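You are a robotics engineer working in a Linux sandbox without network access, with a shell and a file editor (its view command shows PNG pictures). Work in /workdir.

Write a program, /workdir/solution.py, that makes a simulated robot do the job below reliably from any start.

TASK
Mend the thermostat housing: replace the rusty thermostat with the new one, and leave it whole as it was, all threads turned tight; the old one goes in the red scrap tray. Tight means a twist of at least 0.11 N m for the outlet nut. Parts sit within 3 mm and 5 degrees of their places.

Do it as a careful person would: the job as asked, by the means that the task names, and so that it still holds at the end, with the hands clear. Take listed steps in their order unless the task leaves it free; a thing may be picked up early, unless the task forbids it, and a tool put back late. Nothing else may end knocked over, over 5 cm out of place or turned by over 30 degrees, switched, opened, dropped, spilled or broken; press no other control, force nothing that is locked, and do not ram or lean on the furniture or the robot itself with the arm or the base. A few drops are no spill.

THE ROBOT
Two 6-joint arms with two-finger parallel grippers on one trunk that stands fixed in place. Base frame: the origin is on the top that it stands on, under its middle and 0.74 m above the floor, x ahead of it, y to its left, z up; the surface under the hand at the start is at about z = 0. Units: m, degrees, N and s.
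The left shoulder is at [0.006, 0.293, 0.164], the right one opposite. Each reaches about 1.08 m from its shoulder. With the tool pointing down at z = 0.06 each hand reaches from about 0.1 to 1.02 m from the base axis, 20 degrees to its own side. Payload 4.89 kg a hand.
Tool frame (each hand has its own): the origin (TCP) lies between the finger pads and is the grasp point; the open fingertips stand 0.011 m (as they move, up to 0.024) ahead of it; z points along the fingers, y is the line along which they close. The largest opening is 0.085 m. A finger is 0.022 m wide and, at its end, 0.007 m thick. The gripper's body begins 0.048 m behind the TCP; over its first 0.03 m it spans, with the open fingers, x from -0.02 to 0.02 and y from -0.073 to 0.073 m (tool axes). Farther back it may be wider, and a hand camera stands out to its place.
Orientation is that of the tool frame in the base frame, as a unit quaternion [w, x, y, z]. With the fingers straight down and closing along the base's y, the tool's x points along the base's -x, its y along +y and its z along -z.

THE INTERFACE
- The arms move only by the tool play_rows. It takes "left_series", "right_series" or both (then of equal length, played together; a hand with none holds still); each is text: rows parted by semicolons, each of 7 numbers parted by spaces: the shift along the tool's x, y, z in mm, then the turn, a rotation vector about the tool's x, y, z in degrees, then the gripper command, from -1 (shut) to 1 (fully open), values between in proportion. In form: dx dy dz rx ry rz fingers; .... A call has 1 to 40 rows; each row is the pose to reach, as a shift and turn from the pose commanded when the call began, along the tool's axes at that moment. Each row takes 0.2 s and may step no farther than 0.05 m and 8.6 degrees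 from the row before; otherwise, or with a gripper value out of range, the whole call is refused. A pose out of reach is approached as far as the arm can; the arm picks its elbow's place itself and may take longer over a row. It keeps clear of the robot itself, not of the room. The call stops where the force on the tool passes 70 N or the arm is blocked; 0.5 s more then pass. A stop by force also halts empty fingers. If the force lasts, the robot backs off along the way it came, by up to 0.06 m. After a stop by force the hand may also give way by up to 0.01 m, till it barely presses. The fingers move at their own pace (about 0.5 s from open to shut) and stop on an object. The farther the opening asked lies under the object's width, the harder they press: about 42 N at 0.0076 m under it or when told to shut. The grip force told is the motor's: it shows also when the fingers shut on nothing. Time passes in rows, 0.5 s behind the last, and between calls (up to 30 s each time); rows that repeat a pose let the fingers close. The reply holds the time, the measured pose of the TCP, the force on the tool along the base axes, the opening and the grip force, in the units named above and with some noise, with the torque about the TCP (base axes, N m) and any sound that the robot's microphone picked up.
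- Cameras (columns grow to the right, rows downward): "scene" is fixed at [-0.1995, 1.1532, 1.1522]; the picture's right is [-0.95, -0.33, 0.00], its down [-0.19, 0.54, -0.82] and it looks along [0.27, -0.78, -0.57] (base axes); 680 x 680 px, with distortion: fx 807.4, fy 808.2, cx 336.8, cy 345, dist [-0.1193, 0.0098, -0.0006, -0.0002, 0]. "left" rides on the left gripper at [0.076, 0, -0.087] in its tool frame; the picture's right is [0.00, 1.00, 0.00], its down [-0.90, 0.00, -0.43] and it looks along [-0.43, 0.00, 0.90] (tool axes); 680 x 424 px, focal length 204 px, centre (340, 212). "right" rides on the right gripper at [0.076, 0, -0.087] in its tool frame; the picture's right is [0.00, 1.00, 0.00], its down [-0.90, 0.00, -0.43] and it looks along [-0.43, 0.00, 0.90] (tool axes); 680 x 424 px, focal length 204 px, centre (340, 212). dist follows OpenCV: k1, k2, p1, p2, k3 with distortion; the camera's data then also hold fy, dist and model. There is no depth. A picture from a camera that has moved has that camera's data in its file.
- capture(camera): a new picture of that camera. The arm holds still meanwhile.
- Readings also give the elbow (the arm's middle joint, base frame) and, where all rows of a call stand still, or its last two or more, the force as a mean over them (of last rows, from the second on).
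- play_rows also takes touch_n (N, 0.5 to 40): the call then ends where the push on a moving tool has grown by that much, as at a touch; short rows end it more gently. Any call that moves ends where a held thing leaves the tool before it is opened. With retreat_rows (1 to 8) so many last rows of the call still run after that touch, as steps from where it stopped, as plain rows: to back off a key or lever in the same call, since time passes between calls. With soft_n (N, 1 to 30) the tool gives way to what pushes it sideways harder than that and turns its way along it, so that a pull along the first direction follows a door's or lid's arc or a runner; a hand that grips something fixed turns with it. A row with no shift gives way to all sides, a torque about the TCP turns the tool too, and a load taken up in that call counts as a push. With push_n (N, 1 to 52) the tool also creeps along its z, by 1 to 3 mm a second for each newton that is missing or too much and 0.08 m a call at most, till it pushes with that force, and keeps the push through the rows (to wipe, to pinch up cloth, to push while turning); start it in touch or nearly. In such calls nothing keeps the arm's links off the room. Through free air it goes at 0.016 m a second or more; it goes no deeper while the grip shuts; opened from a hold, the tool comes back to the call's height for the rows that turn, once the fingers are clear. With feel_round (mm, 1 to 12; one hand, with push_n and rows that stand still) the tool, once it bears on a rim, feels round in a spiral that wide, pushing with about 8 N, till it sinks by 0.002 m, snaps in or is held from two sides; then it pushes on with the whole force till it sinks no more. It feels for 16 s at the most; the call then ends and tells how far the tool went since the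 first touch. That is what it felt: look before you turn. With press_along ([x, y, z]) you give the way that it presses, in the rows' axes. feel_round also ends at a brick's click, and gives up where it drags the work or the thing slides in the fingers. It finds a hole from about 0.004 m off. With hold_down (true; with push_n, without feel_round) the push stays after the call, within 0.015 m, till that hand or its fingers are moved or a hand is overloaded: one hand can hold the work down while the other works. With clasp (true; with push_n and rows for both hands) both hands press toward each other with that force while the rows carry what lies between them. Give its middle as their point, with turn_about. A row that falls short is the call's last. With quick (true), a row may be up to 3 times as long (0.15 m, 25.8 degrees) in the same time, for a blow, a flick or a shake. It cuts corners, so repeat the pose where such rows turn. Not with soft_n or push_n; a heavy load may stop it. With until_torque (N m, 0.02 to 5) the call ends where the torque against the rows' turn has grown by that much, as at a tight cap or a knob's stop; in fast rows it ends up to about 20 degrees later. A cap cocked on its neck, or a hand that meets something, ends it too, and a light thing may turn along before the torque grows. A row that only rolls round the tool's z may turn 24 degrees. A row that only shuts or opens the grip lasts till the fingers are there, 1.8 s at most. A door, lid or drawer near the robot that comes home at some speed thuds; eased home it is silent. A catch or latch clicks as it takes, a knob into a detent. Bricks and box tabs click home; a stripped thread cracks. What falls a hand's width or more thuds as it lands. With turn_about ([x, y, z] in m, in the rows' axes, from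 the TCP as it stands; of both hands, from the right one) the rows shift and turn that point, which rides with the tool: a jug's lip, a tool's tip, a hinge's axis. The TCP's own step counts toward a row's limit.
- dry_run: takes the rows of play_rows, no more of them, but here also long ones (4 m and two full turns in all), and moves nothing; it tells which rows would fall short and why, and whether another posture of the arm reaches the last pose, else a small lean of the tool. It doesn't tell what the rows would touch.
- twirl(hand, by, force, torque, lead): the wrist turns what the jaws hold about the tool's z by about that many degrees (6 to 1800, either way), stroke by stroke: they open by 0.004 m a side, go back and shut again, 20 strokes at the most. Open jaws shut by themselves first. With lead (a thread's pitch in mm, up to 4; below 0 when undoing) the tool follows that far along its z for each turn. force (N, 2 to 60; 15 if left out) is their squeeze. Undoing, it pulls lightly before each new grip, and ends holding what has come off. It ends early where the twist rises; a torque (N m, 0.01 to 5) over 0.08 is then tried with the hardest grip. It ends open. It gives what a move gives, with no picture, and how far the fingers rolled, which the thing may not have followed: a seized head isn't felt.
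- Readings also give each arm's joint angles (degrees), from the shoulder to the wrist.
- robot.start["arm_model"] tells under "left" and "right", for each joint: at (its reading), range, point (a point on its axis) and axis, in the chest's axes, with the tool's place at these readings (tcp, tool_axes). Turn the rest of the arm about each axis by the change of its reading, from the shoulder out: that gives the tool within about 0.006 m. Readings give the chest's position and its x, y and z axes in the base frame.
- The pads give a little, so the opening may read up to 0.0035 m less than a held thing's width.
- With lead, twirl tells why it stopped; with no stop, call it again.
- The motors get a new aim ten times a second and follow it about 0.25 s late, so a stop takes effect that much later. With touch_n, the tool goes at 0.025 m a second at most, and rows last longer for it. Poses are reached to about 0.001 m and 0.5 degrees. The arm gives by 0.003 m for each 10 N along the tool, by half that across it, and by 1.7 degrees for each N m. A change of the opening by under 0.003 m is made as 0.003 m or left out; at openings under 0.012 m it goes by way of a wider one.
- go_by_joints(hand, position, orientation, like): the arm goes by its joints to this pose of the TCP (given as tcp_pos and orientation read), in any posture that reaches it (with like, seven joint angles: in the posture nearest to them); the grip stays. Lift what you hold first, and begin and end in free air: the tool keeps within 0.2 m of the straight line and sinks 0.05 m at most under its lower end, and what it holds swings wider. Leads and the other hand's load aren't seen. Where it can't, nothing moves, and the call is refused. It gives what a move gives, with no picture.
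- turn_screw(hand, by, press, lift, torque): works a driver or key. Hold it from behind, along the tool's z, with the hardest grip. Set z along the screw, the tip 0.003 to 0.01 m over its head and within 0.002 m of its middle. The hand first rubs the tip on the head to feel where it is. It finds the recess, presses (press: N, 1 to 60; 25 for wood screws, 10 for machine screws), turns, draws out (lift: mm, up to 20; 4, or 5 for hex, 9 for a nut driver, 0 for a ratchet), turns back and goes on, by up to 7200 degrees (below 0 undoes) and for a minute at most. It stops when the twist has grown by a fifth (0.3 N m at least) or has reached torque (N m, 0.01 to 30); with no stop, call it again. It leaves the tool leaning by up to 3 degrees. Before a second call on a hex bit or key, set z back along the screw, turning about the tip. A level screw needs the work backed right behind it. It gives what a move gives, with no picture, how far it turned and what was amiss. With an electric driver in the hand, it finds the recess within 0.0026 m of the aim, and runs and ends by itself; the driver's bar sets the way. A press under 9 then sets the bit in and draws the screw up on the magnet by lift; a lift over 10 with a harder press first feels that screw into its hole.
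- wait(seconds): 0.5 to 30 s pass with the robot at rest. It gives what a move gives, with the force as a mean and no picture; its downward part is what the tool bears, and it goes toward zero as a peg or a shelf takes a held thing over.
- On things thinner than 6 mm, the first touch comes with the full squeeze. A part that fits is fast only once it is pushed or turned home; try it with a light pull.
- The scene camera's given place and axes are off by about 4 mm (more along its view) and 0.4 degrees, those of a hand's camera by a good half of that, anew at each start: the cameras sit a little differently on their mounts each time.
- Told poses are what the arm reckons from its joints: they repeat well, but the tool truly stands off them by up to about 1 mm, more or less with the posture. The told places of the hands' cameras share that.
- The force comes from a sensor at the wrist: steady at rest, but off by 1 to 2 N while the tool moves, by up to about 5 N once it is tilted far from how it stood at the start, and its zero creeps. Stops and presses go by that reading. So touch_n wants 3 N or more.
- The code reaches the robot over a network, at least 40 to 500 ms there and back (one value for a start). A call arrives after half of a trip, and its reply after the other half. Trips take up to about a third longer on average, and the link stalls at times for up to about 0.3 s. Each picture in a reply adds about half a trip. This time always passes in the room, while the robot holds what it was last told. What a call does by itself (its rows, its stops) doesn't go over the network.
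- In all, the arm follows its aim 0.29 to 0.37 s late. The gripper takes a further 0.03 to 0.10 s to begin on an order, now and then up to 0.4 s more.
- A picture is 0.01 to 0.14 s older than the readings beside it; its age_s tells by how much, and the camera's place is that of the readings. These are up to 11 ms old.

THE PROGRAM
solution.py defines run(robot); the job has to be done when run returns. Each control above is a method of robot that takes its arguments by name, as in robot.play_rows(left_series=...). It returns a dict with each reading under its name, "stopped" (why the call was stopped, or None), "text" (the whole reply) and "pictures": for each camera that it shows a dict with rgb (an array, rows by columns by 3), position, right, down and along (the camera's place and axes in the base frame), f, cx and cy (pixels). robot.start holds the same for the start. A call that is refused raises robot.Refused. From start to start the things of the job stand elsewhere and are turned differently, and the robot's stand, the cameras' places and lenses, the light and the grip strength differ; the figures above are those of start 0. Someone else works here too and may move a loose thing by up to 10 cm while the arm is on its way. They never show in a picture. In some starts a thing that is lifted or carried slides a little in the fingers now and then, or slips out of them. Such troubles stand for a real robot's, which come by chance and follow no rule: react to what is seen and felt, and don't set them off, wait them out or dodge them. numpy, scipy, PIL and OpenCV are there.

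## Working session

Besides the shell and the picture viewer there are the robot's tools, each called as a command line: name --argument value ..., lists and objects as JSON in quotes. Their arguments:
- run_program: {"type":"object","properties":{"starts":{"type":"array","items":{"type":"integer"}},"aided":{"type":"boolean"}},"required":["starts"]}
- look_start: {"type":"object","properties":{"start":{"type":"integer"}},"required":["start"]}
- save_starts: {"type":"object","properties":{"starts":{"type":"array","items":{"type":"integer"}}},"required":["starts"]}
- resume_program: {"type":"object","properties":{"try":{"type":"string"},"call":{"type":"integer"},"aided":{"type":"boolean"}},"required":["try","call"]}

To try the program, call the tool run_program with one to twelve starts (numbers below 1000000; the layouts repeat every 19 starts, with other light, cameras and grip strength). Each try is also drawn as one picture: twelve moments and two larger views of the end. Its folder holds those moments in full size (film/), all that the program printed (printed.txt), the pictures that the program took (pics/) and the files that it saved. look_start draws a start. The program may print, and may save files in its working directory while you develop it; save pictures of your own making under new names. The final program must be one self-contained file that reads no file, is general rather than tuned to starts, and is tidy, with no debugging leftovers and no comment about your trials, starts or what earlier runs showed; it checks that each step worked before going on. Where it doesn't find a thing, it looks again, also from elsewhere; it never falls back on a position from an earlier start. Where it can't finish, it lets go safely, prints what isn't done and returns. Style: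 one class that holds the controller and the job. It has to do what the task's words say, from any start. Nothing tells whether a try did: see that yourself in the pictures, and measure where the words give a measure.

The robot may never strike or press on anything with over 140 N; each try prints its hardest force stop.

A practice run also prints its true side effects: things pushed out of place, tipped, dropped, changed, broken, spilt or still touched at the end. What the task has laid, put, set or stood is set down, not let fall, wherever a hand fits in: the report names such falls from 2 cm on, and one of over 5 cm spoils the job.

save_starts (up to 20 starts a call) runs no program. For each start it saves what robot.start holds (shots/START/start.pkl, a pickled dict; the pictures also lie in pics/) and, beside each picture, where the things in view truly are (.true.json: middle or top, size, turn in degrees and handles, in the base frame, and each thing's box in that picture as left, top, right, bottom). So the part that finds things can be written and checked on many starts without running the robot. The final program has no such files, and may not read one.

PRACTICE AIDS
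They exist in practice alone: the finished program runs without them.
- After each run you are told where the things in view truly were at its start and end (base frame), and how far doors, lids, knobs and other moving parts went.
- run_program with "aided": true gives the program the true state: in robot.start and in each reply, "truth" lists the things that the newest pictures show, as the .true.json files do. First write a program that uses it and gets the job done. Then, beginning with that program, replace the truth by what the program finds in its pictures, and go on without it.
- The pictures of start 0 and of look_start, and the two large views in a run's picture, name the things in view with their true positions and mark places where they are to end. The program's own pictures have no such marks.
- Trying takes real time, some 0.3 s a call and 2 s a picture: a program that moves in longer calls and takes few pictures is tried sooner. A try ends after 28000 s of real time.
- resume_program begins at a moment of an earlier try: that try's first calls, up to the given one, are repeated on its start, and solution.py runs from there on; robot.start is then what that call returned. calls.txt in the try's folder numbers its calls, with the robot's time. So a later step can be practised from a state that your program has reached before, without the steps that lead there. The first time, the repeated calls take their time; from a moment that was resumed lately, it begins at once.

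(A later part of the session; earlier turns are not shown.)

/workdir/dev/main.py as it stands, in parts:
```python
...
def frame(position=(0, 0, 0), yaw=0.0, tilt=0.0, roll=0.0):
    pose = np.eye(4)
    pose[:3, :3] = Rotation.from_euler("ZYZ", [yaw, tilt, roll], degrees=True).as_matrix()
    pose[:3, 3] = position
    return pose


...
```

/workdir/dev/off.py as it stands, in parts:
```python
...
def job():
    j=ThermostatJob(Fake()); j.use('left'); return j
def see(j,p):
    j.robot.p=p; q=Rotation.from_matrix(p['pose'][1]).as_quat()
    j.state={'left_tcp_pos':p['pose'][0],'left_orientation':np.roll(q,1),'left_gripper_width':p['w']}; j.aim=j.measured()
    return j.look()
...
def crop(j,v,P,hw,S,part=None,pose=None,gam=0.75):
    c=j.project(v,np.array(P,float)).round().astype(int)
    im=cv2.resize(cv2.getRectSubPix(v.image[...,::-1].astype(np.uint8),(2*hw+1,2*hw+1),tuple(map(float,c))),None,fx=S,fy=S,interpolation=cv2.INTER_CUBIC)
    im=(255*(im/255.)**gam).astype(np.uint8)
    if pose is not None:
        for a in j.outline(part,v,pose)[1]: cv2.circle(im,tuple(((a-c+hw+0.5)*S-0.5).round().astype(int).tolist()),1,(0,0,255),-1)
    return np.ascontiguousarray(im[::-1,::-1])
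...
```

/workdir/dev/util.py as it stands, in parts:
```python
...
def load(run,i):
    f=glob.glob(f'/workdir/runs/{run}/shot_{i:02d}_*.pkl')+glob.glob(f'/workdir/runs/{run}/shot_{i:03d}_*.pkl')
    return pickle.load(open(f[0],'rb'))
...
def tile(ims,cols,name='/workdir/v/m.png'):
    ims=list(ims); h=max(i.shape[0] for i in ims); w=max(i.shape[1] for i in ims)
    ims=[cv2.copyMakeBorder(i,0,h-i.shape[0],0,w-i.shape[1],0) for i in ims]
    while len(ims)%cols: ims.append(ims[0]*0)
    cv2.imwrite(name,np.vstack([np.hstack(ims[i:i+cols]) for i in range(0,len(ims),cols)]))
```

```bash
cd /workdir && cat > dev/t8.py <<'E'
from off import *
j=job(); ims=[]
for i in (35,36,37,41):
    p=load('014_start19',i); j.mount=p['mount']; v=see(j,p)
    ims.append(crop(j,v,[0.147,-0.08,0.014],150,2,j.tray,frame([0.147,-0.08,0],108)))
tile(ims,2)
E
cd dev && python t8.py
```

```text
(no output)
```

View /workdir/v/m.png

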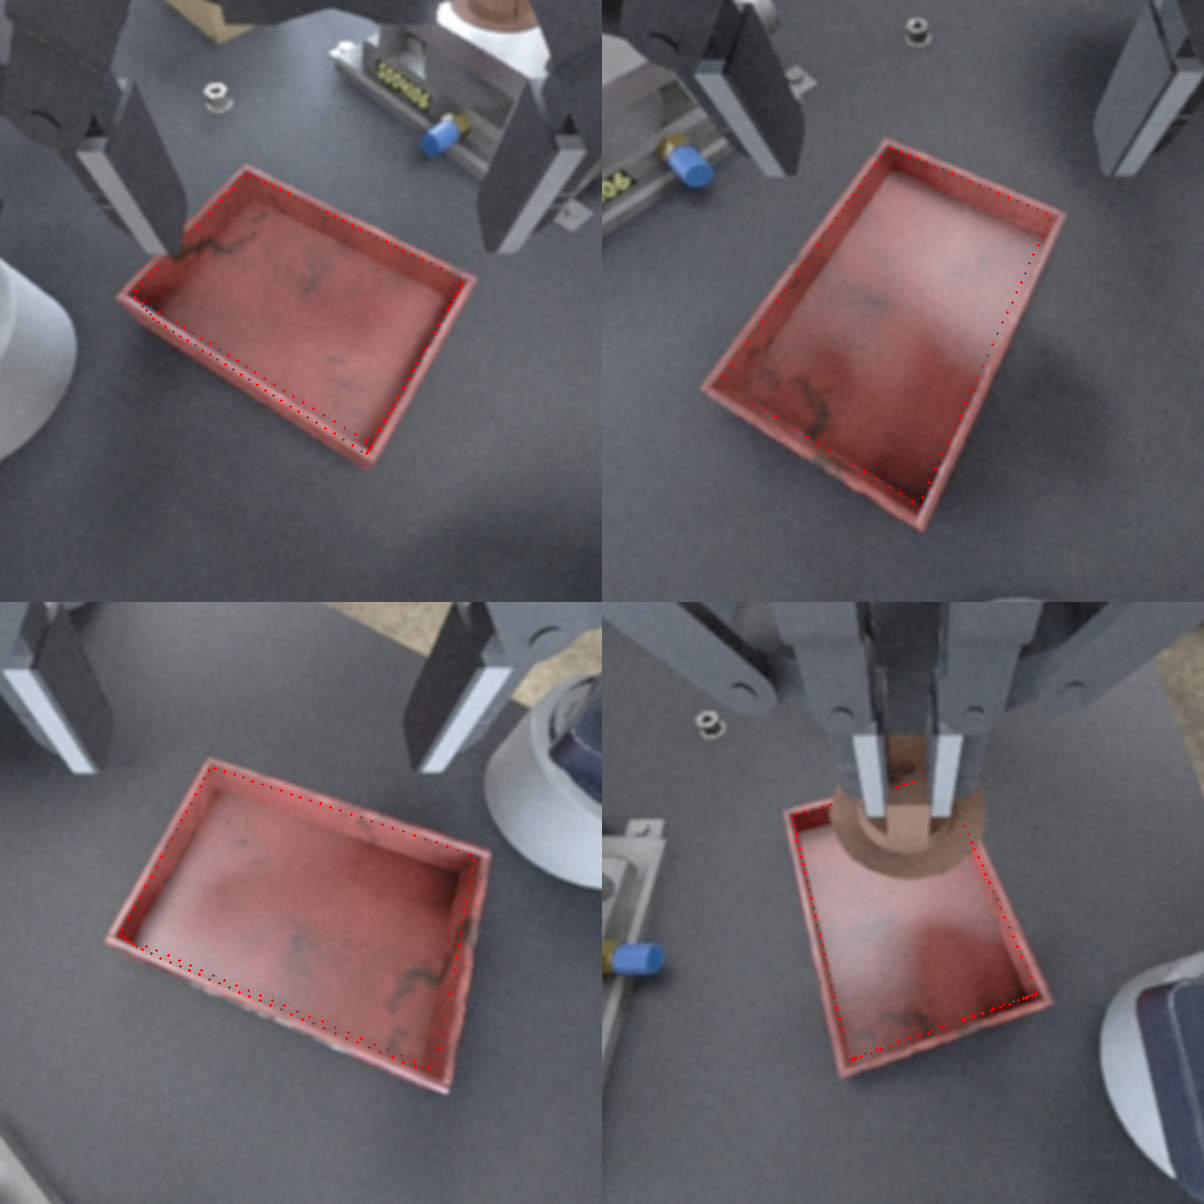

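```bash
cd /workdir && awk '/> insert/,/> locate/' runs/014_start19/log.txt | cut -c1-220; awk '/> insert/,/> locate/' runs/014_start32/log.txt | cut -c1-220; grep -n "recognise\|> attempt" runs/014_start19/log.txt | cut -c1-200
```

```text
  > insert new thermostat 0.0310 t 961.1
   > fly [  0.3298  -0.0302   0.1433 -89.9216   0.    ] t 961.1
    . 963.6 7 [ 0.4461 -0.0262  0.1594] [-93.2  -0. ] F [1.1, 0.3, -1.9] Mz -0.04 w 0.0119 38.6 
    . 966.4 9 [ 0.3303 -0.0301  0.1588] [-90.2   0.3] F [1.8, -0.1, -1.0] Mz -0.02 w 0.0119 39.0 
    . 967.9 2 [ 0.3299 -0.0303  0.1434] [-90.2   0.3] F [1.2, 0.3, -0.7] Mz -0.02 w 0.0119 39.2 
   . 972.9 20 [ 0.3302 -0.0303  0.1009] [-90.2  -0. ] F [2.1, 0.0, 0.4] Mz -0.02 w 0.0119 38.8 touch_n STOP
   . 974.4 2 [ 0.3301 -0.03    0.1009] [-90.2   0.1] F [1.4, -1.9, 9.9] Mz -0.04 w 0.0119 38.9 push_n 
   . 976.8 2 [ 0.33   -0.0299  0.1008] [-90.2   0.1] F [1.2, 0.0, 0.2] Mz -0.02 w 0.0258 0.1 
   . 978.3 2 [ 0.3296 -0.0296  0.1181] [-90.2   0.1] F [1.2, 0.3, -0.2] Mz -0.03 w 0.0258 0.1 
   > locate new thermostat t 978.3
  > insert outlet 0.0220 t 1046.4
   > fly [  0.3299  -0.03     0.1686 -45.1013  -0.0608] t 1046.4
    . 1048.9 4 [0.4599 0.2802 0.1597] [-30.7  -0.1] F [1.4, 0.0, -2.1] Mz -0.04 w 0.0337 39.1 
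    . 1054.5 23 [ 0.3304 -0.0297  0.1685] [-45.    0.1] F [1.9, 0.3, -3.1] Mz -0.04 w 0.0337 38.6 
   . 1058.8 16 [ 0.3304 -0.0299  0.1345] [-45.    0.1] F [1.5, 0.5, -2.0] Mz -0.01 w 0.0337 38.9 touch_n STOP
   . 1060.2 2 [ 0.3305 -0.03    0.1344] [-45.    0.1] F [-1.6, 2.8, 10.4] Mz 0.08 w 0.0337 39.1 push_n 
   . 1062.3 2 [ 0.3305 -0.03    0.1344] [-45.    0.2] F [1.5, 0.4, 0.3] Mz -0.01 w 0.0476 0.0 
   . 1063.9 3 [ 0.3304 -0.0297  0.1779] [-45.    0.2] F [1.5, 0.4, 0.1] Mz -0.05 w 0.0476 0.0 
   > locate outlet t 1063.9
  > insert new thermostat 0.0310 t 650.6
   > fly [  0.3305   0.0697   0.1435 -89.8762  -0.2129] t 650.6
    . 652.7 7 [0.139  0.2211 0.1595] [-194.5   -0.1] F [0.1, -0.2, -1.0] Mz 0.0 w 0.012 26.4 
    . 657.6 21 [0.3305 0.0698 0.1596] [-89.8  -0.2] F [-0.4, 0.3, -0.2] Mz 0.02 w 0.012 27.1 
    . 658.9 3 [0.33   0.0696 0.1438] [-90.   -0.2] F [-0.3, 0.2, -0.1] Mz 0.03 w 0.012 26.2 
   . 663.6 20 [0.3306 0.0693 0.1007] [-90.   -0.2] F [-0.5, 0.2, 0.7] Mz 0.02 w 0.012 26.8 touch_n STOP
   . 664.8 2 [0.3306 0.0693 0.1007] [-90.   -0.2] F [-3.1, 2.3, 9.9] Mz 0.08 w 0.012 27.0 push_n 
   . 666.5 2 [0.3306 0.0693 0.1006] [-90.   -0.2] F [-0.3, 0.2, 0.3] Mz 0.02 w 0.026 0.1 
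   . 667.6 2 [0.3304 0.0693 0.12  ] [-90.   -0.2] F [-0.6, -0.8, -0.1] Mz 0.0 w 0.026 0.1 
   > locate new thermostat t 667.6
  > insert outlet 0.0220 t 721.7
   > fly [  0.3309   0.0695   0.1685 -45.1486  -0.1915] t 721.7
    . 723.4 4 [0.4918 0.3756 0.1594] [-30.   -0.2] F [-0.5, -0.3, -2.1] Mz 0.0 w 0.0335 26.7 
    . 728.7 23 [0.3311 0.0693 0.1682] [-45.   -0.3] F [-0.3, -0.3, -2.4] Mz 0.03 w 0.0335 26.7 
   . 732.5 16 [0.331  0.0692 0.1341] [-45.   -0.3] F [-0.9, -0.2, -1.3] Mz 0.03 w 0.0335 26.3 touch_n STOP
   . 733.6 2 [0.3312 0.069  0.1341] [-45.   -0.3] F [-2.5, 1.7, 10.4] Mz 0.04 w 0.0335 26.2 push_n 
   . 735.4 2 [0.3311 0.0691 0.134 ] [-45.   -0.3] F [-0.5, -0.1, 0.4] Mz 0.03 w 0.048 0.0 
   . 736.7 3 [0.3308 0.0691 0.1774] [-45.   -0.3] F [-0.3, 0.0, -0.4] Mz -0.02 w 0.048 0.0 
   > locate outlet t 736.7
2: > attempt g t 3.6
32: > attempt remove_nut left nut t 35.8
78: > attempt remove_nut far nut t 174.8
127: > attempt remove_nut right nut t 315.4
258: > attempt remove_outlet t 571.2
290: > attempt scrap_old t 621.5
324:    recognise scrap tray (view,view,view) [ 0.144 -0.108  0.   ] = <[ 0.144  -0.0825  0.002 ] y105.1 t3.2>
343:     recognise rusty thermostat (view,view,view) [ 0.3298 -0.0297  0.037 ] = <[ 0.3305 -0.0306  0.0375] y90.5 t1.3>
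406:    recognise scrap tray (view,view,view) [ 0.144 -0.108  0.   ] = <[ 0.1511 -0.0839 -0.0013] y107.8 t0.8>
425:     recognise rusty thermostat (view,view,view) [0.52  0.412 0.   ] = <[0.5238 0.4078 0.0002] y0.9 t0.4>
491:    recognise rusty thermostat (view,view,view) [0.52  0.412 0.   ] = None
520:    recognise rusty thermostat (view,view,view) [ 0.14  -0.088  0.   ] = <[ 0.1506 -0.0836  0.0038] y90.3 t0.9>
521: > attempt fit_new t 902.6
557:     recognise new thermostat (view,view,view) [ 0.444 -0.024  0.   ] = <[ 0.446  -0.0263  0.0004] y86.8 t0.5>
589:     recognise new thermostat (view,view,view) [ 0.3298 -0.0297  0.037 ] = <[ 0.3295 -0.029   0.0372] y90.2 t1.1>
590: > attempt fit_outlet t 993.5
621:     recognise outlet (view,view,view) [0.46  0.284 0.   ] = <[0.46   0.28   0.0001] y14.5 t0.1>
656:     recognise outlet (view,view,view) [ 0.3298 -0.0297  0.068 ] = <[ 0.3302 -0.0299  0.0681] y-0.0 t0.1>
657: > attempt fit_nut left nut t 1082.2
693:     recognise left nut (view,view,view) [0.204 0.084 0.   ] = <[0.204  0.0877 0.0006] y31.9 t0.0>
766: > attempt fit_nut far nut t 1327.6
801:     recognise far nut (view,view,view) [ 0.412 -0.216  0.   ] = <[ 0.4109 -0.2161  0.0002] y-1.9 t0.0>
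923: > attempt fit_nut right nut t 1719.7
959:     recognise right nut (view,view,view) [ 0.284 -0.22   0.   ] = <[ 0.2838 -0.216   0.0004] y0.2 t0.0>
```

```bash
cd /workdir && awk '/> start_thread/,/> attempt/' runs/014_start19/log.txt | cut -c1-200 | head -150
```

```text
  > start_thread left nut t 1135.2
   > fly [  0.2974   0.0414   0.13   -65.5428   0.    ] None t 1135.2
    . 1137.6 7 [0.2042 0.0884 0.1239] [-28.1   0.1] F [0.7, 0.3, -0.9] Mz -0.04 w 0.0133 38.3 
    . 1140.4 9 [0.2973 0.0413 0.1292] [-65.7  -0.2] F [1.0, 0.5, -0.4] Mz -0.03 w 0.0133 39.2 
   . 1142.9 7 [0.3062 0.0229 0.13  ] [-35.7   0.1] F [1.4, 0.3, 0.2] Mz -0.03 w 0.0133 38.5 
   . 1145.4 8 [0.3062 0.0233 0.1159] [-35.7   0.1] F [1.5, -0.1, 0.8] Mz -0.03 w 0.0129 39.1 touch_n STOP
   . 1146.8 2 [0.3062 0.0233 0.1159] [-35.7  -0. ] F [0.0, 1.4, 8.3] Mz -0.03 w 0.0129 38.5 push_n 
   . 1149.7 9 [0.3062 0.0233 0.1157] [-95.4  -0. ] F [0.0, 1.5, 5.4] Mz -0.01 w 0.0129 38.8 push_n 
   . 1151.1 2 [0.3061 0.0233 0.1157] [-95.5  -0. ] F [0.6, 1.1, 2.7] Mz -0.02 w 0.0129 38.5 
   . 1152.7 3 [0.3062 0.0233 0.1157] [-95.5   0. ] F [-3.8, 2.3, 3.6] Mz -0.03 w 0.0129 38.7 
   . 1154.4 3 [0.3062 0.0233 0.1157] [-95.5  -0.1] F [0.6, 1.0, 2.9] Mz -0.04 w 0.0129 38.8 
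   resistance [ 0.0015 -0.0001 -0.    ] = 4.5056
   . 1156.0 2 [0.3059 0.0232 0.1148] [-95.5  -0.1] F [1.3, 0.2, 0.1] Mz -0.03 w 0.019 0.1 
   . 1157.5 2 [0.3058 0.0233 0.1138] [-95.5  -0.1] F [1.2, 0.3, 0.1] Mz -0.03 w 0.019 0.0 
   . 1158.9 2 [0.306  0.0233 0.1158] [-95.5  -0.1] F [1.2, -0.2, 0.0] Mz -0.02 w 0.019 0.1 
  . 1168.0 40 [0.306  0.0237 0.1144] [-95.8  -0.1] F [4.7, 2.6, -0.5] Mz -0.02 w 0.0133 20.8 
  . 1177.0 40 [0.3061 0.0239 0.1135] [-95.8   0. ] F [4.9, 1.8, -0.3] Mz -0.02 w 0.0133 20.7 
  . 1186.1 40 [0.306  0.0236 0.1124] [-95.9   0.1] F [4.8, 2.2, 0.1] Mz -0.01 w 0.0129 20.6 
  . 1195.1 40 [0.3059 0.0239 0.1118] [-95.7  -0. ] F [4.6, 2.2, -0.3] Mz -0.01 w 0.0133 20.8 
  . 1204.1 40 [0.306  0.0235 0.1113] [-95.4   0.2] F [1.3, -0.1, 0.5] Mz -0.01 w 0.0133 20.5 
  . 1213.2 40 [0.306  0.0231 0.1103] [-95.4   0.4] F [0.7, 0.2, -0.3] Mz -0.02 w 0.0129 20.2 
  . 1222.2 40 [0.3059 0.023  0.1096] [-95.5   0.2] F [1.4, 0.2, -0.1] Mz -0.02 w 0.0133 21.2 
  . 1231.3 40 [0.306  0.0231 0.109 ] [-95.7   0.2] F [1.0, 0.6, 0.3] Mz -0.01 w 0.0129 20.7 
  . 1234.3 10 [0.3061 0.0232 0.1088] [-95.7   0.2] F [1.4, 0.0, 0.2] Mz -0.03 w 0.0129 20.5 
  . 1236.0 3 [0.3061 0.0232 0.1088] [-95.7   0.2] F [1.6, -0.5, -6.1] Mz -0.03 w 0.0129 39.0 
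  . 1237.6 3 [0.3061 0.0232 0.1088] [-95.7   0.2] F [0.9, 0.3, 0.1] Mz -0.02 w 0.0129 38.6 
  resistance [0.    0.    0.002] = 6.2000
  > tighten left nut t 1237.6
   . 1239.3 2 [0.3061 0.0232 0.1088] [-95.7   0.2] F [1.2, -0.1, 0.2] Mz -0.03 w 0.0231 0.1 
   twist = -0.0275
   . 1247.0 13 [0.306  0.0231 0.1086] [-35.6   0.1] F [0.9, 0.2, -0.4] Mz -0.03 w 0.0231 0.0 
   . 1248.6 2 [0.3061 0.0232 0.1087] [-35.6   0.3] F [1.8, 0.9, -0.2] Mz -0.03 w 0.0129 38.8 
   grip_flats left nut 30 -20 = 30
   . 1253.7 20 [0.3061 0.0232 0.1085] [-95.6   0.2] F [1.1, 0.4, -0.1] Mz -0.02 w 0.0129 38.5 until_torque 
   . 1255.3 2 [0.3061 0.0232 0.1085] [-95.6   0.2] F [1.6, 0.3, 0.0] Mz -0.04 w 0.0231 0.0 
   twist = -0.0400
   . 1263.0 13 [0.3058 0.0231 0.1083] [-35.6   0.2] F [1.4, 0.9, -0.3] Mz -0.03 w 0.0231 0.1 
   . 1264.7 2 [0.306  0.0233 0.1084] [-35.6   0.3] F [2.0, 1.4, -0.3] Mz -0.04 w 0.0129 38.6 
   grip_flats left nut -30 -20 = 30
   . 1269.7 20 [0.306  0.0233 0.1082] [-95.3   0.2] F [0.8, 1.1, 0.4] Mz 0.08 w 0.0129 38.8 until_torque 
   . 1271.4 2 [0.306  0.0233 0.1082] [-95.4   0.2] F [1.3, 0.7, 0.1] Mz -0.03 w 0.0231 0.0 
   twist = -0.0300
   . 1279.1 13 [0.306  0.0233 0.1081] [-35.6   0.1] F [1.7, -0.1, -0.5] Mz -0.02 w 0.0231 0.0 
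   . 1280.5 2 [0.3059 0.0234 0.1082] [-35.6   0.4] F [1.4, 1.4, 1.3] Mz -0.04 w 0.0133 39.1 
   grip_flats left nut -30 -20 = 30
   . 1285.6 20 [0.3059 0.0234 0.108 ] [-95.3   0.2] F [3.5, -1.3, 0.2] Mz -0.03 w 0.0143 38.6 until_torque 
   . 1287.2 2 [0.3051 0.0229 0.1081] [-95.4  -0.2] F [1.5, 0.1, 0.0] Mz -0.03 w 0.0235 0.1 
   twist = -0.0300
   . 1294.9 13 [0.3052 0.0228 0.108 ] [-35.6  -0.2] F [1.8, 0.3, -0.5] Mz -0.03 w 0.0235 0.1 
   . 1296.6 2 [0.3055 0.0234 0.108 ] [-35.6  -0.2] F [3.5, 2.9, 0.1] Mz -0.06 w 0.0143 38.7 
   . 1298.2 2 [0.3053 0.0232 0.108 ] [-35.6  -0.1] F [1.2, 0.0, 0.2] Mz -0.03 w 0.0235 0.1 
   . 1301.3 10 [0.3053 0.0232 0.1079] [-83.1  -0.2] F [1.5, 0.1, -0.1] Mz -0.03 w 0.0235 0.0 
   . 1302.9 2 [0.3058 0.0232 0.108 ] [-83.1  -0.2] F [4.1, 0.3, -0.4] Mz -0.03 w 0.015 39.2 
   . 1304.5 2 [0.3053 0.0232 0.1078] [-83.1  -0.2] F [1.4, 0.4, -0.3] Mz -0.03 w 0.0228 0.1 
   . 1307.0 7 [0.3054 0.0231 0.1078] [-52.9  -0.2] F [1.7, 0.4, -0.1] Mz -0.04 w 0.0228 0.2 
   . 1308.4 2 [0.3057 0.0233 0.1079] [-52.9  -0.2] F [2.7, 1.7, 0.5] Mz -0.04 w 0.0129 38.8 
   grip_flats left nut -30 -20 = 12.4271
   . 1310.0 20 [0.3057 0.0235 0.1079] [-54.6   0.3] F [2.1, 0.5, 0.2] Mz -0.07 w 0.0133 38.7 until_torque STOP stopped in row 4 (left hand): the torque grew by the amount asked; the commanded pose is 
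   . 1311.7 3 [0.3058 0.0234 0.1079] [-56.5  -0.2] F [1.3, 0.1, -0.4] Mz 0.2 w 0.0133 38.2 
   twist = 0.1425
   . 1317.4 3 [0.3058 0.0235 0.1079] [-58.9  -0.2] F [2.1, -0.5, 0.1] Mz 0.31 w 0.0136 38.7 
   twist = 0.2000
  . 1323.1 2 [0.3058 0.0235 0.1078] [-59.2  -0.2] F [1.7, 0.5, 0.0] Mz -0.03 w 0.0235 0.0 
  . 1325.9 9 [0.3056 0.0235 0.1297] [-59.2  -0.2] F [1.8, 0.7, -0.7] Mz -0.05 w 0.0235 0.0 touch_n 
  . 1327.6 3 [0.2973 0.0411 0.1298] [-65.3   0.1] F [1.8, 0.2, -0.7] Mz -0.04 w 0.0235 0.1 
 > attempt fit_nut far nut t 1327.6
  > start_thread far nut t 1378.8
   > fly [ 0.4058 -0.0296  0.13    0.0947  0.    ] None t 1378.8
    . 1381.3 7 [ 0.411  -0.2159  0.1246] [-1.9  0.1] F [1.4, 1.0, -0.9] Mz -0.04 w 0.0133 38.0 
    . 1384.9 13 [ 0.4057 -0.0297  0.1298] [-0.1 -0.2] F [2.0, 0.3, 0.1] Mz -0.04 w 0.0133 38.5 
   . 1387.4 7 [ 0.3863 -0.0298  0.1298] [30.2 -0.1] F [2.1, 0.0, -0.3] Mz -0.04 w 0.0133 38.5 
   . 1389.9 8 [ 0.3859 -0.0298  0.1161] [30.2 -0.1] F [1.1, 0.9, 0.6] Mz -0.02 w 0.0129 38.6 touch_n STOP
   . 1391.3 2 [ 0.3859 -0.0298  0.1161] [30.2 -0.1] F [-0.5, 2.4, 7.8] Mz -0.02 w 0.0129 39.1 push_n 
   . 1394.2 9 [ 0.386  -0.0298  0.1159] [-29.9  -0.2] F [0.9, 1.6, 4.8] Mz -0.01 w 0.0129 38.9 push_n 
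   . 1395.6 2 [ 0.386  -0.0298  0.1159] [-29.9  -0.2] F [1.5, 0.9, 2.6] Mz -0.01 w 0.0129 39.5 
   . 1397.2 3 [ 0.386  -0.0297  0.1159] [-29.9  -0.2] F [0.6, -3.5, 2.1] Mz -0.01 w 0.0129 38.6 
   . 1398.9 3 [ 0.386  -0.0298  0.1159] [-29.9  -0.1] F [1.3, 0.8, 2.6] Mz -0.02 w 0.0129 38.8 
   resistance [ 0.0007  0.0013 -0.    ] = 4.0763
   . 1400.5 2 [ 0.3859 -0.0298  0.1149] [-29.9   0.1] F [1.6, 0.2, 0.2] Mz -0.02 w 0.019 0.2 
   . 1402.0 2 [ 0.3858 -0.0297  0.114 ] [-29.9   0.1] F [1.5, 0.1, 0.1] Mz -0.03 w 0.019 0.0 
   . 1403.4 2 [ 0.3858 -0.0297  0.115 ] [-29.9   0.1] F [1.7, -0.2, 0.2] Mz -0.03 w 0.019 0.0 
  . 1412.5 40 [ 0.3858 -0.0295  0.1143] [-29.7   0.1] F [1.7, 0.6, 0.1] Mz -0.02 w 0.0129 21.0 
  . 1421.5 40 [ 0.3858 -0.0298  0.1138] [-29.8  -0.1] F [1.7, 0.6, 0.1] Mz -0.01 w 0.0129 23.0 
  . 1430.6 40 [ 0.3859 -0.0299  0.1133] [-30.   -0.1] F [1.2, 0.9, 3.1] Mz -0.02 w 0.0133 20.7 
  . 1439.6 40 [ 0.3858 -0.0298  0.1122] [-29.9  -0. ] F [1.6, 0.6, 0.1] Mz -0.01 w 0.0133 22.9 
  . 1448.7 40 [ 0.3858 -0.0297  0.111 ] [-29.8  -0. ] F [1.8, 0.6, 0.1] Mz -0.02 w 0.0129 20.4 
  . 1457.7 40 [ 0.3858 -0.0297  0.1103] [-29.9  -0.1] F [1.4, 0.8, 0.0] Mz -0.02 w 0.0129 22.6 
  . 1466.8 40 [ 0.3858 -0.0297  0.1093] [-29.7  -0.1] F [1.7, 0.7, 0.1] Mz -0.03 w 0.0133 21.4 
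  . 1475.8 40 [ 0.3858 -0.0297  0.1084] [-30.   -0.3] F [1.5, 0.8, 0.4] Mz -0.01 w 0.0129 20.5 
  . 1478.8 10 [ 0.3858 -0.0297  0.1081] [-29.9  -0.4] F [1.9, 1.0, 0.2] Mz -0.01 w 0.0133 22.8 
  . 1480.5 3 [ 0.3858 -0.0297  0.1081] [-29.8  -0.4] F [2.2, 0.2, -6.1] Mz -0.01 w 0.0133 38.9 
  . 1482.1 3 [ 0.3858 -0.0297  0.1081] [-29.8  -0.4] F [1.2, 0.8, 0.2] Mz -0.01 w 0.0133 39.3 
  resistance [0.    0.    0.002] = 6.3000
  > tighten far nut t 1482.1
   . 1484.0 2 [ 0.3858 -0.0297  0.108 ] [-29.8  -0.4] F [1.6, 0.5, 0.0] Mz -0.03 w 0.0231 0.0 
   twist = -0.0250
   . 1491.7 13 [ 0.3857 -0.0298  0.1085] [30.1 -0.2] F [1.1, 0.8, 0.2] Mz -0.02 w 0.0231 0.0 
   . 1493.3 2 [ 0.3858 -0.03    0.1086] [30.1 -0.2] F [1.8, -0.2, 0.5] Mz -0.03 w 0.0133 38.5 
   grip_flats far nut 30 -20 = 30
   . 1499.6 20 [ 0.3858 -0.0297  0.1084] [-29.7  -0.4] F [1.4, 0.6, 0.2] Mz -0.02 w 0.0133 38.3 until_torque 
   . 1501.2 2 [ 0.3858 -0.0298  0.1084] [-29.7  -0.4] F [1.2, 0.5, 0.4] Mz -0.03 w 0.0231 0.2 
   twist = -0.0300
   . 1509.0 13 [ 0.3857 -0.0298  0.1081] [30.3 -0.2] F [1.3, 0.5, 0.5] Mz -0.03 w 0.0231 0.1 
   . 1510.6 2 [ 0.3858 -0.03    0.1082] [30.3 -0.2] F [2.1, -0.2, 1.0] Mz -0.03 w 0.0133 38.2 
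   grip_flats far nut -30 -20 = 30
   . 1512.0 20 [ 0.3858 -0.03    0.1082] [29.1 -0.1] F [1.4, 0.2, 0.5] Mz -0.05 w 0.0133 38.5 until_torque STOP stopped in row 3 (left hand): the torque grew by the amount asked; the commanded pose is
   . 1513.7 3 [ 0.3858 -0.03    0.1082] [26.8 -0.1] F [1.2, 1.2, 0.2] Mz -0.03 w 0.0133 38.6 
   twist = -0.0250
   . 1519.4 3 [ 0.3857 -0.03    0.1082] [24.7 -0.1] F [1.6, 1.3, 0.2] Mz -0.02 w 0.0133 38.9 
   twist = -0.0200
   . 1525.1 3 [ 0.3857 -0.03    0.1082] [22.1 -0.1] F [1.6, 1.0, -0.1] Mz -0.02 w 0.0133 38.3 
   twist = -0.0200
   . 1530.8 3 [ 0.3857 -0.03    0.1082] [19.6 -0.1] F [1.6, 1.1, 0.7] Mz -0.02 w 0.0133 38.1 
   twist = -0.0200
   . 1536.6 3 [ 0.3857 -0.0299  0.1082] [16.9 -0.1] F [1.7, 1.2, 0.1] Mz -0.02 w 0.0133 38.7 
   twist = -0.0200
   . 1542.3 3 [ 0.3857 -0.0299  0.1082] [14.6 -0.1] F [1.7, 0.9, 0.5] Mz -0.03 w 0.0133 39.2 
   twist = -0.0300
   . 1548.0 3 [ 0.3857 -0.0299  0.1081] [11.9 -0.1] F [1.6, 1.5, -0.1] Mz -0.03 w 0.0133 38.4 
   twist = -0.0300
   . 1553.8 3 [ 0.3857 -0.0299  0.1081] [ 9.4 -0.1] F [2.0, 1.3, 0.8] Mz -0.02 w 0.0133 38.5 
   twist = -0.0225
   . 1559.5 3 [ 0.3857 -0.0299  0.1081] [ 7.1 -0.1] F [1.7, 1.1, 0.8] Mz -0.02 w 0.0133 38.7 
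   twist = -0.0200
   . 1565.2 3 [ 0.3857 -0.0299  0.1081] [ 4.5 -0.2] F [1.9, 1.4, -0.1] Mz -0.03 w 0.0133 39.0 
   twist = -0.0350
   . 1571.0 3 [ 0.3857 -0.0299  0.1081] [ 1.8 -0.2] F [1.9, 1.1, 0.0] Mz -0.02 w 0.0133 38.7 
   twist = -0.0200
   . 1576.7 3 [ 0.3857 -0.0299  0.1081] [-0.5 -0.2] F [1.7, 0.7, 0.2] Mz -0.02 w 0.0133 38.9 
   twist = -0.0175
   . 1582.4 3 [ 0.3857 -0.0298  0.1081] [-2.9 -0.2] F [1.9, 1.0, 0.2] Mz -0.01 w 0.0133 38.9 
   twist = -0.0175
   . 1588.1 3 [ 0.3857 -0.0298  0.1081] [-5.5 -0.2] F [2.0, 0.8, 0.6] Mz -0.03 w 0.0133 38.6 
   twist = -0.0275
   . 1593.9 3 [ 0.3857 -0.0298  0.1081] [-8.1 -0.2] F [1.9, 0.8, 0.3] Mz -0.01 w 0.0129 39.4 
   twist = -0.0200
   . 1599.6 3 [ 0.3857 -0.0298  0.1081] [-10.6  -0.2] F [2.1, 1.1, 0.0] Mz -0.01 w 0.0129 38.6 
   twist = -0.0175
   . 1605.3 3 [ 0.3857 -0.0297  0.1081] [-13.   0.] F [1.6, 1.6, 0.4] Mz -0.03 w 0.0129 39.2 
   twist = -0.0275
   . 1611.0 3 [ 0.3857 -0.0297  0.108 ] [-15.5   0. ] F [1.9, 1.3, 0.1] Mz -0.02 w 0.0129 38.4 
   twist = -0.0275
   . 1616.8 3 [ 0.3857 -0.0297  0.108 ] [-18.2  -0. ] F [1.8, 0.9, 0.6] Mz 0.0 w 0.0129 38.9 
   twist = -0.0175
   . 1622.5 3 [ 0.3857 -0.0297  0.108 ] [-20.4  -0. ] F [1.8, 0.7, 0.6] Mz -0.02 w 0.0129 38.5 
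   twist = -0.0225
   . 1628.2 3 [ 0.3857 -0.0297  0.108 ] [-23.  -0.] F [1.9, 1.1, 0.4] Mz -0.02 w 0.0129 38.7 
   twist = -0.0150
   . 1633.9 3 [ 0.3857 -0.0297  0.108 ] [-25.5  -0. ] F [2.2, 0.1, 0.9] Mz -0.01 w 0.0129 38.4 
   twist = -0.0250
```

```bash
cd /workdir && sed -n 367p runs/014_start32/log.txt | cut -c1-600; sed -n 380,415p runs/014_start32/log.txt | cut -c1-220; grep -il crack runs/*/log.txt runs/*/printed.txt | head; grep -n dry_run runs/014_start32/calls.txt | sed -n 1,3p | cut -c1-400; awk '/> tighten/,/> attempt/' runs/014_start32/log.txt | cut -c1-150 | grep -v "w 0.02" | head -100
```

```text
      . 600.9 15 [0.1507 0.2265 0.1193] [47.4 -1.1] F [0.4, 0.2, 0.7] Mz 0.03 w 0.0852 0.1  left hand out of reach, approached as far as the arm can: row 13 (row 13: the arm would meet the robot's body; short by 0.014 m and 2.0 degrees)
   > fly [  0.45  -0.2    0.35   0.   -25.5 ] 0.0850 t 615.3
    . 618.4 11 [ 0.4504 -0.2006  0.3492] [ -0.1 -25.3] F [-0.5, -0.2, 1.9] Mz 0.01 w 0.0852 0.1 
    . 619.5 2 [ 0.4505 -0.2004  0.3491] [ -0.1 -25.4] F [-0.8, -0.4, 2.1] Mz -0.01 w 0.0852 0.0 
    . 620.6 2 [ 0.4505 -0.2004  0.3491] [ -0.1 -25.4] F [-0.9, -0.2, 2.0] Mz 0.0 w 0.0852 0.2 
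    . 621.7 2 [ 0.4502 -0.2004  0.3502] [  0.4 -25.7] F [-0.4, -0.3, 1.6] Mz 0.01 w 0.0852 0.0 
   shot 44 rusty thermostat [0.356, -0.196, 0.03] -90.0 0
  > fetch new thermostat t 621.7
   > locate new thermostat t 621.7
    suggest new thermostat = [[ 0.136  0.22   0.   ] [ 0.28   0.36   0.   ] [ 0.28   0.292  0.   ] [ 0.768 -0.368  0.   ]]
    > inspect new thermostat [0.136 0.22  0.   ] t 621.7
     > fly [ 0.136   0.22    0.1083 50.      0.    ] 0.0850 t 621.7
      . 626.8 20 [0.1354 0.2204 0.2   ] [49.9 -0.2] F [0.5, -0.5, 0.6] Mz 0.03 w 0.0852 0.0 
      . 628.5 5 [0.1352 0.2204 0.1084] [49.9 -0.2] F [0.4, 0.0, 0.5] Mz 0.04 w 0.0852 0.1 
      . 629.6 2 [0.1362 0.2196 0.1084] [50.2  0.2] F [-0.3, -0.3, 1.4] Mz 0.03 w 0.0852 0.0 
     shot 45 new thermostat [0.139, 0.221, 0.026] 166.0 0
     reachable [  0.136    0.22     0.1083 -45.       0.    ] = False
     > fly [  0.1533   0.2027   0.1029 -45.     -25.    ] 0.0850 t 629.6
      . 634.6 20 [0.153  0.2027 0.1079] [-44.9 -25. ] F [-1.3, -0.9, 1.0] Mz -0.08 w 0.0852 0.1 
      . 635.7 2 [0.153  0.2028 0.1032] [-44.9 -25.1] F [-1.3, -1.0, 1.4] Mz -0.07 w 0.0852 0.1 
     shot 46 new thermostat [0.139, 0.221, 0.026] 166.0 0
     > fly [   0.136     0.22      0.1083 -140.        0.    ] 0.0850 t 635.7
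      . 640.6 20 [0.1356 0.2198 0.1082] [-139.8   -0.1] F [0.3, -0.3, 0.3] Mz 0.01 w 0.0852 0.0 
     shot 47 new thermostat [0.139, 0.221, 0.026] 166.0 0
     refine new thermostat (view,view,view) <[0.1388 0.2214 0.    ] y-194.0 t0.0> True = (0.6644,<[0.1393 0.2204 0.0005] y-193.0 t0.7>)
     refine new thermostat (view,view,view) <[0.1388 0.2214 0.    ] y-200.6 t0.0> True = (0.6675,<[0.1391 0.2205 0.0004] y-194.6 t0.6>)
     refine new thermostat (view,view,view) <[0.1388 0.2214 0.    ] y-187.3 t0.0> True = (0.6614,<[0.1392 0.2205 0.0005] y-192.1 t0.6>)
     recognise new thermostat (view,view,view) [0.136 0.22  0.   ] = <[0.1391 0.2205 0.0004] y-194.6 t0.6>
   > pick_up new thermostat t 640.6
    reachable [  0.1393   0.2208   0.0633 -14.5813   0.    ] = False
    > fly [   0.1393    0.2208    0.0827 -194.5813    0.    ] 0.0260 t 640.6
     . 644.3 12 [0.1392 0.2205 0.0939] [-194.5    0.2] F [-0.3, 0.0, 0.9] Mz 0.03 w 0.0264 0.1 
     . 645.4 2 [0.1393 0.221  0.0825] [-194.5   -0.1] F [0.0, -0.1, 0.6] Mz 0.03 w 0.0264 0.0 
    . 647.8 8 [0.1392 0.2208 0.0639] [-194.5   -0.2] F [-0.1, -0.2, 0.6] Mz 0.02 w 0.0264 0.1 touch_n 
    . 649.0 2 [0.1392 0.2207 0.064 ] [-194.5   -0.2] F [-0.1, -0.2, 0.7] Mz 0.03 w 0.012 26.8 
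    . 650.6 4 [0.1389 0.2211 0.0736] [-194.5   -0.2] F [0.3, 0.1, -0.6] Mz 0.01 w 0.012 26.6 touch_n 
  > insert new thermostat 0.0310 t 650.6
46:46 148.4 s dry_run
80:80 271.9 s dry_run
118:118 400.0 s dry_run
  > tighten left nut t 933.9
   twist = 0.0025
   . 942.9 2 [0.3066 0.123  0.1083] [-35.6   0. ] F [-0.6, 0.8, 0.2] Mz 0.01 w 0.0133 27.4 
   grip_flats left nut 30 -20 = 30
   . 947.6 20 [0.3064 0.1228 0.1082] [-95.6  -0. ] F [-0.1, 0.1, 0.1] Mz 0.02 w 0.0133 26.9 until_torque 
   twist = -0.0050
   . 956.8 2 [0.3067 0.1229 0.108 ] [-35.6   0.2] F [0.7, 1.1, 0.2] Mz 0.02 w 0.0133 27.1 
   grip_flats left nut -30 -20 = 30
   . 962.4 20 [0.3064 0.1228 0.1079] [-95.4   0.2] F [0.1, 0.1, -0.1] Mz 0.04 w 0.0133 26.4 until_torque 
   twist = 0.0025
   . 972.4 2 [0.3068 0.1228 0.1081] [-35.6   0.2] F [0.6, 0.4, 0.2] Mz -0.02 w 0.0133 26.4 
   grip_flats left nut -30 -20 = 30
   . 977.1 20 [0.3065 0.1225 0.1079] [-95.6   0. ] F [-0.3, 0.7, 0.1] Mz -0.07 w 0.014 27.0 until_torque 
   twist = -0.0050
   . 986.0 2 [0.3069 0.1228 0.1083] [-35.7  -0. ] F [0.6, 2.9, 0.9] Mz -0.09 w 0.014 27.5 
   . 989.9 2 [0.3065 0.1231 0.1083] [-26.7  -0. ] F [0.6, 1.9, 0.6] Mz -0.06 w 0.0144 26.7 
   . 994.0 2 [0.3065 0.123  0.1082] [-40.6  -0. ] F [-0.4, 0.6, 0.0] Mz -0.13 w 0.0133 26.9 
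   grip_flats left nut -30 -20 = 25.2207
   . 995.5 20 [0.3065 0.123  0.1082] [-44.8  -0. ] F [-0.8, 0.2, -0.4] Mz -0.05 w 0.0133 26.8 until_torque STOP stopped in row 5 (left hand): the torq
   . 996.8 3 [0.3066 0.123  0.1082] [-46.8   0. ] F [0.0, 0.3, 0.5] Mz 0.17 w 0.0133 26.6 
   twist = 0.1250
   . 1001.3 3 [0.3065 0.123  0.1082] [-49.  -0.] F [0.1, 0.2, 0.2] Mz 0.17 w 0.0137 26.8 
   twist = 0.1450
   . 1005.8 3 [0.3065 0.123  0.1082] [-51.8   0.1] F [0.0, 0.0, -0.4] Mz 0.2 w 0.0137 26.9 
   twist = 0.1450
   . 1010.3 3 [0.3065 0.123  0.1081] [-54.1   0.1] F [0.2, -0.2, 0.0] Mz 0.16 w 0.014 26.9 
   twist = 0.1275
 > attempt fit_nut far nut t 1018.8
  > tighten far nut t 1157.8
   twist = -0.0150
   . 1169.4 2 [0.3859 0.0696 0.108 ] [30.1 -0.1] F [-2.9, 2.2, 1.8] Mz 0.0 w 0.0127 27.5 
   grip_flats far nut 30 -20 = 30
   . 1174.1 20 [0.386  0.0702 0.1076] [-29.7  -0.1] F [-1.9, 5.1, 0.7] Mz 0.02 w 0.0133 26.3 until_torque 
   twist = 0.0025
   . 1183.4 2 [0.3866 0.0703 0.1083] [30.2  0.3] F [-0.7, 2.0, 0.6] Mz -0.02 w 0.0127 27.2 
   grip_flats far nut -30 -20 = 30
   . 1188.5 20 [0.3866 0.0702 0.1081] [-28.8   0.2] F [-0.3, 0.5, 0.3] Mz -0.08 w 0.0127 26.8 until_torque STOP stopped in row 20 (left hand): the tor
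   . 1189.8 3 [0.3866 0.0702 0.1081] [-30.7   0.1] F [-0.3, -0.5, 0.5] Mz 0.04 w 0.0133 27.0 
   twist = 0.0275
   . 1194.3 3 [0.3866 0.0702 0.1081] [-33.2   0.1] F [-0.3, 0.6, 0.7] Mz 0.07 w 0.0133 26.2 
   twist = 0.0575
   . 1198.8 3 [0.3866 0.0702 0.1081] [-35.7   0.1] F [-0.4, 0.4, 0.2] Mz 0.1 w 0.0133 26.8 
   twist = 0.0750
   . 1203.3 3 [0.3866 0.0702 0.1081] [-38.5   0.1] F [-0.5, 0.3, -0.2] Mz 0.13 w 0.0133 26.9 
   twist = 0.1075
   . 1207.8 3 [0.3866 0.0702 0.108 ] [-40.7   0.1] F [0.0, 0.3, 0.2] Mz 0.17 w 0.0133 26.6 
   twist = 0.1125
   . 1212.3 3 [0.3866 0.0702 0.108 ] [-43.    0.2] F [-0.3, 0.2, -0.2] Mz 0.22 w 0.0133 27.0 
   twist = 0.1900
   twist = -0.0075
   . 1224.6 2 [0.3866 0.0703 0.1079] [16.7 -0.1] F [-0.6, 2.2, 0.5] Mz 0.17 w 0.0133 26.8 
   grip_flats far nut -43.8837 -20 = 16.1163
   . 1229.7 20 [0.3861 0.0705 0.1078] [-29.9  -0.1] F [0.9, 3.5, 0.2] Mz -0.04 w 0.014 26.8 until_torque 
   twist = 0.0025
   . 1238.7 2 [0.386  0.0698 0.1074] [30.  -0.1] F [-0.1, 0.8, 0.9] Mz -0.08 w 0.014 26.6 
   . 1242.6 2 [0.3861 0.0699 0.1085] [39.2 -0.1] F [0.3, 0.4, -0.1] Mz -0.03 w 0.0148 26.9 
   . 1246.9 2 [0.3867 0.07   0.1085] [18.5 -0.1] F [-0.2, 3.0, 0.3] Mz 0.03 w 0.0133 26.6 
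   grip_flats far nut -30 -20 = 18.3273
   . 1248.1 20 [0.3866 0.0701 0.1084] [18.1  0.2] F [0.2, 0.7, 0.7] Mz 0.0 w 0.0133 27.1 until_torque STOP stopped in row 3 (left hand): the torque gr
   . 1249.4 3 [0.3868 0.0701 0.1084] [15.9 -0.2] F [0.3, 0.2, 0.3] Mz 0.2 w 0.0133 27.3 
   twist = 0.1525
   . 1253.9 3 [0.3868 0.07   0.1084] [13.3 -0.2] F [0.2, -0.7, 0.2] Mz 0.2 w 0.0137 26.7 
   twist = 0.1250
   . 1258.4 3 [0.3868 0.07   0.1084] [10.7 -0.2] F [-0.2, 0.7, 0.2] Mz 0.22 w 0.014 26.2 
   twist = 0.1450
 > attempt fit_nut right nut t 1266.7
  > tighten right nut t 1406.4
   twist = 0.0100
   . 1415.6 2 [0.3066 0.0172 0.1079] [96. -0.] F [0.9, -0.1, 0.0] Mz 0.03 w 0.0133 26.8 
   grip_flats right nut 30 -20 = 30
   . 1421.2 20 [0.3064 0.0172 0.1077] [35.7  0. ] F [0.4, -0.6, -2.3] Mz 0.01 w 0.0133 26.9 until_torque 
   twist = 0.0200
   . 1431.6 2 [0.3066 0.0169 0.108 ] [95.9 -0.1] F [-0.6, 0.8, 0.6] Mz 0.01 w 0.0133 26.8 
   grip_flats right nut -30 -20 = 30
   . 1437.2 20 [0.3062 0.017  0.1077] [35.7  0. ] F [0.2, 0.7, 0.2] Mz 0.02 w 0.0133 26.3 until_torque 
   twist = 0.0150
   . 1447.2 2 [0.3065 0.0164 0.1082] [95.6  0. ] F [1.2, 0.5, 0.0] Mz 0.02 w 0.0133 26.7 
   grip_flats right nut -30 -20 = 30
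   . 1451.9 20 [0.306  0.0166 0.108 ] [36.  0.] F [0.2, 0.2, 0.4] Mz 0.09 w 0.0133 26.7 until_torque 
   twist = 0.0300
   . 1461.0 2 [0.3064 0.0168 0.108 ] [95.8 -0.1] F [0.1, 0.4, 0.6] Mz 0.03 w 0.0133 27.3 
   grip_flats right nut -30 -20 = 30
   . 1462.5 20 [0.3064 0.0168 0.108 ] [89.  -0.1] F [0.3, 0.4, -0.2] Mz -0.08 w 0.0127 26.7 until_torque STOP stopped in row 5 (left hand): the torque
   . 1463.8 3 [0.3064 0.0168 0.108 ] [87.4 -0.2] F [-0.1, 0.5, 0.3] Mz 0.12 w 0.0133 27.3 
   twist = 0.0975
   . 1468.4 3 [0.3064 0.0168 0.108 ] [84.7 -0.1] F [0.0, 0.0, 0.2] Mz 0.16 w 0.0133 26.6 
   twist = 0.1350
   . 1472.9 3 [0.3064 0.0168 0.1079] [82.3 -0.1] F [-1.2, 1.0, 0.5] Mz 0.21 w 0.0133 26.5 
   twist = 0.1625
   . 1477.5 3 [0.3064 0.0168 0.1079] [79.9 -0.1] F [0.2, -0.2, 0.5] Mz 0.22 w 0.0133 26.9 
   twist = 0.1725
   . 1482.0 3 [0.3064 0.0169 0.1079] [77.7 -0.1] F [0.7, 0.9, 0.8] Mz 0.21 w 0.0137 26.0 
   twist = 0.1700
   . 1486.5 3 [0.3064 0.0169 0.1079] [74.7 -0.1] F [-0.5, 0.1, 0.2] Mz 0.19 w 0.014 26.4 
   twist = 0.1575
 > free_hand t 1494.8
  . 1497.8 2 [ 0.2985 -0.0012  0.1301] [66.2 -0. ] F [0.9, 0.5, 0.6] Mz 0.03 w 0.0308 0.0 
  . 1501.9 17 [ 0.2982 -0.0011  0.1698] [66.2 -0. ] F [-0.3, 0.5, -0.2] Mz 0.01 w 0.0308 0.1 touch_n 
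 . 1503.8 6 [ 0.2984 -0.0012  0.2995] [66.2 -0.1] F [0.2, 0.2, -0.3] Mz 0.01 w 0.0308 0.0 
 PRINT The job is done.
```

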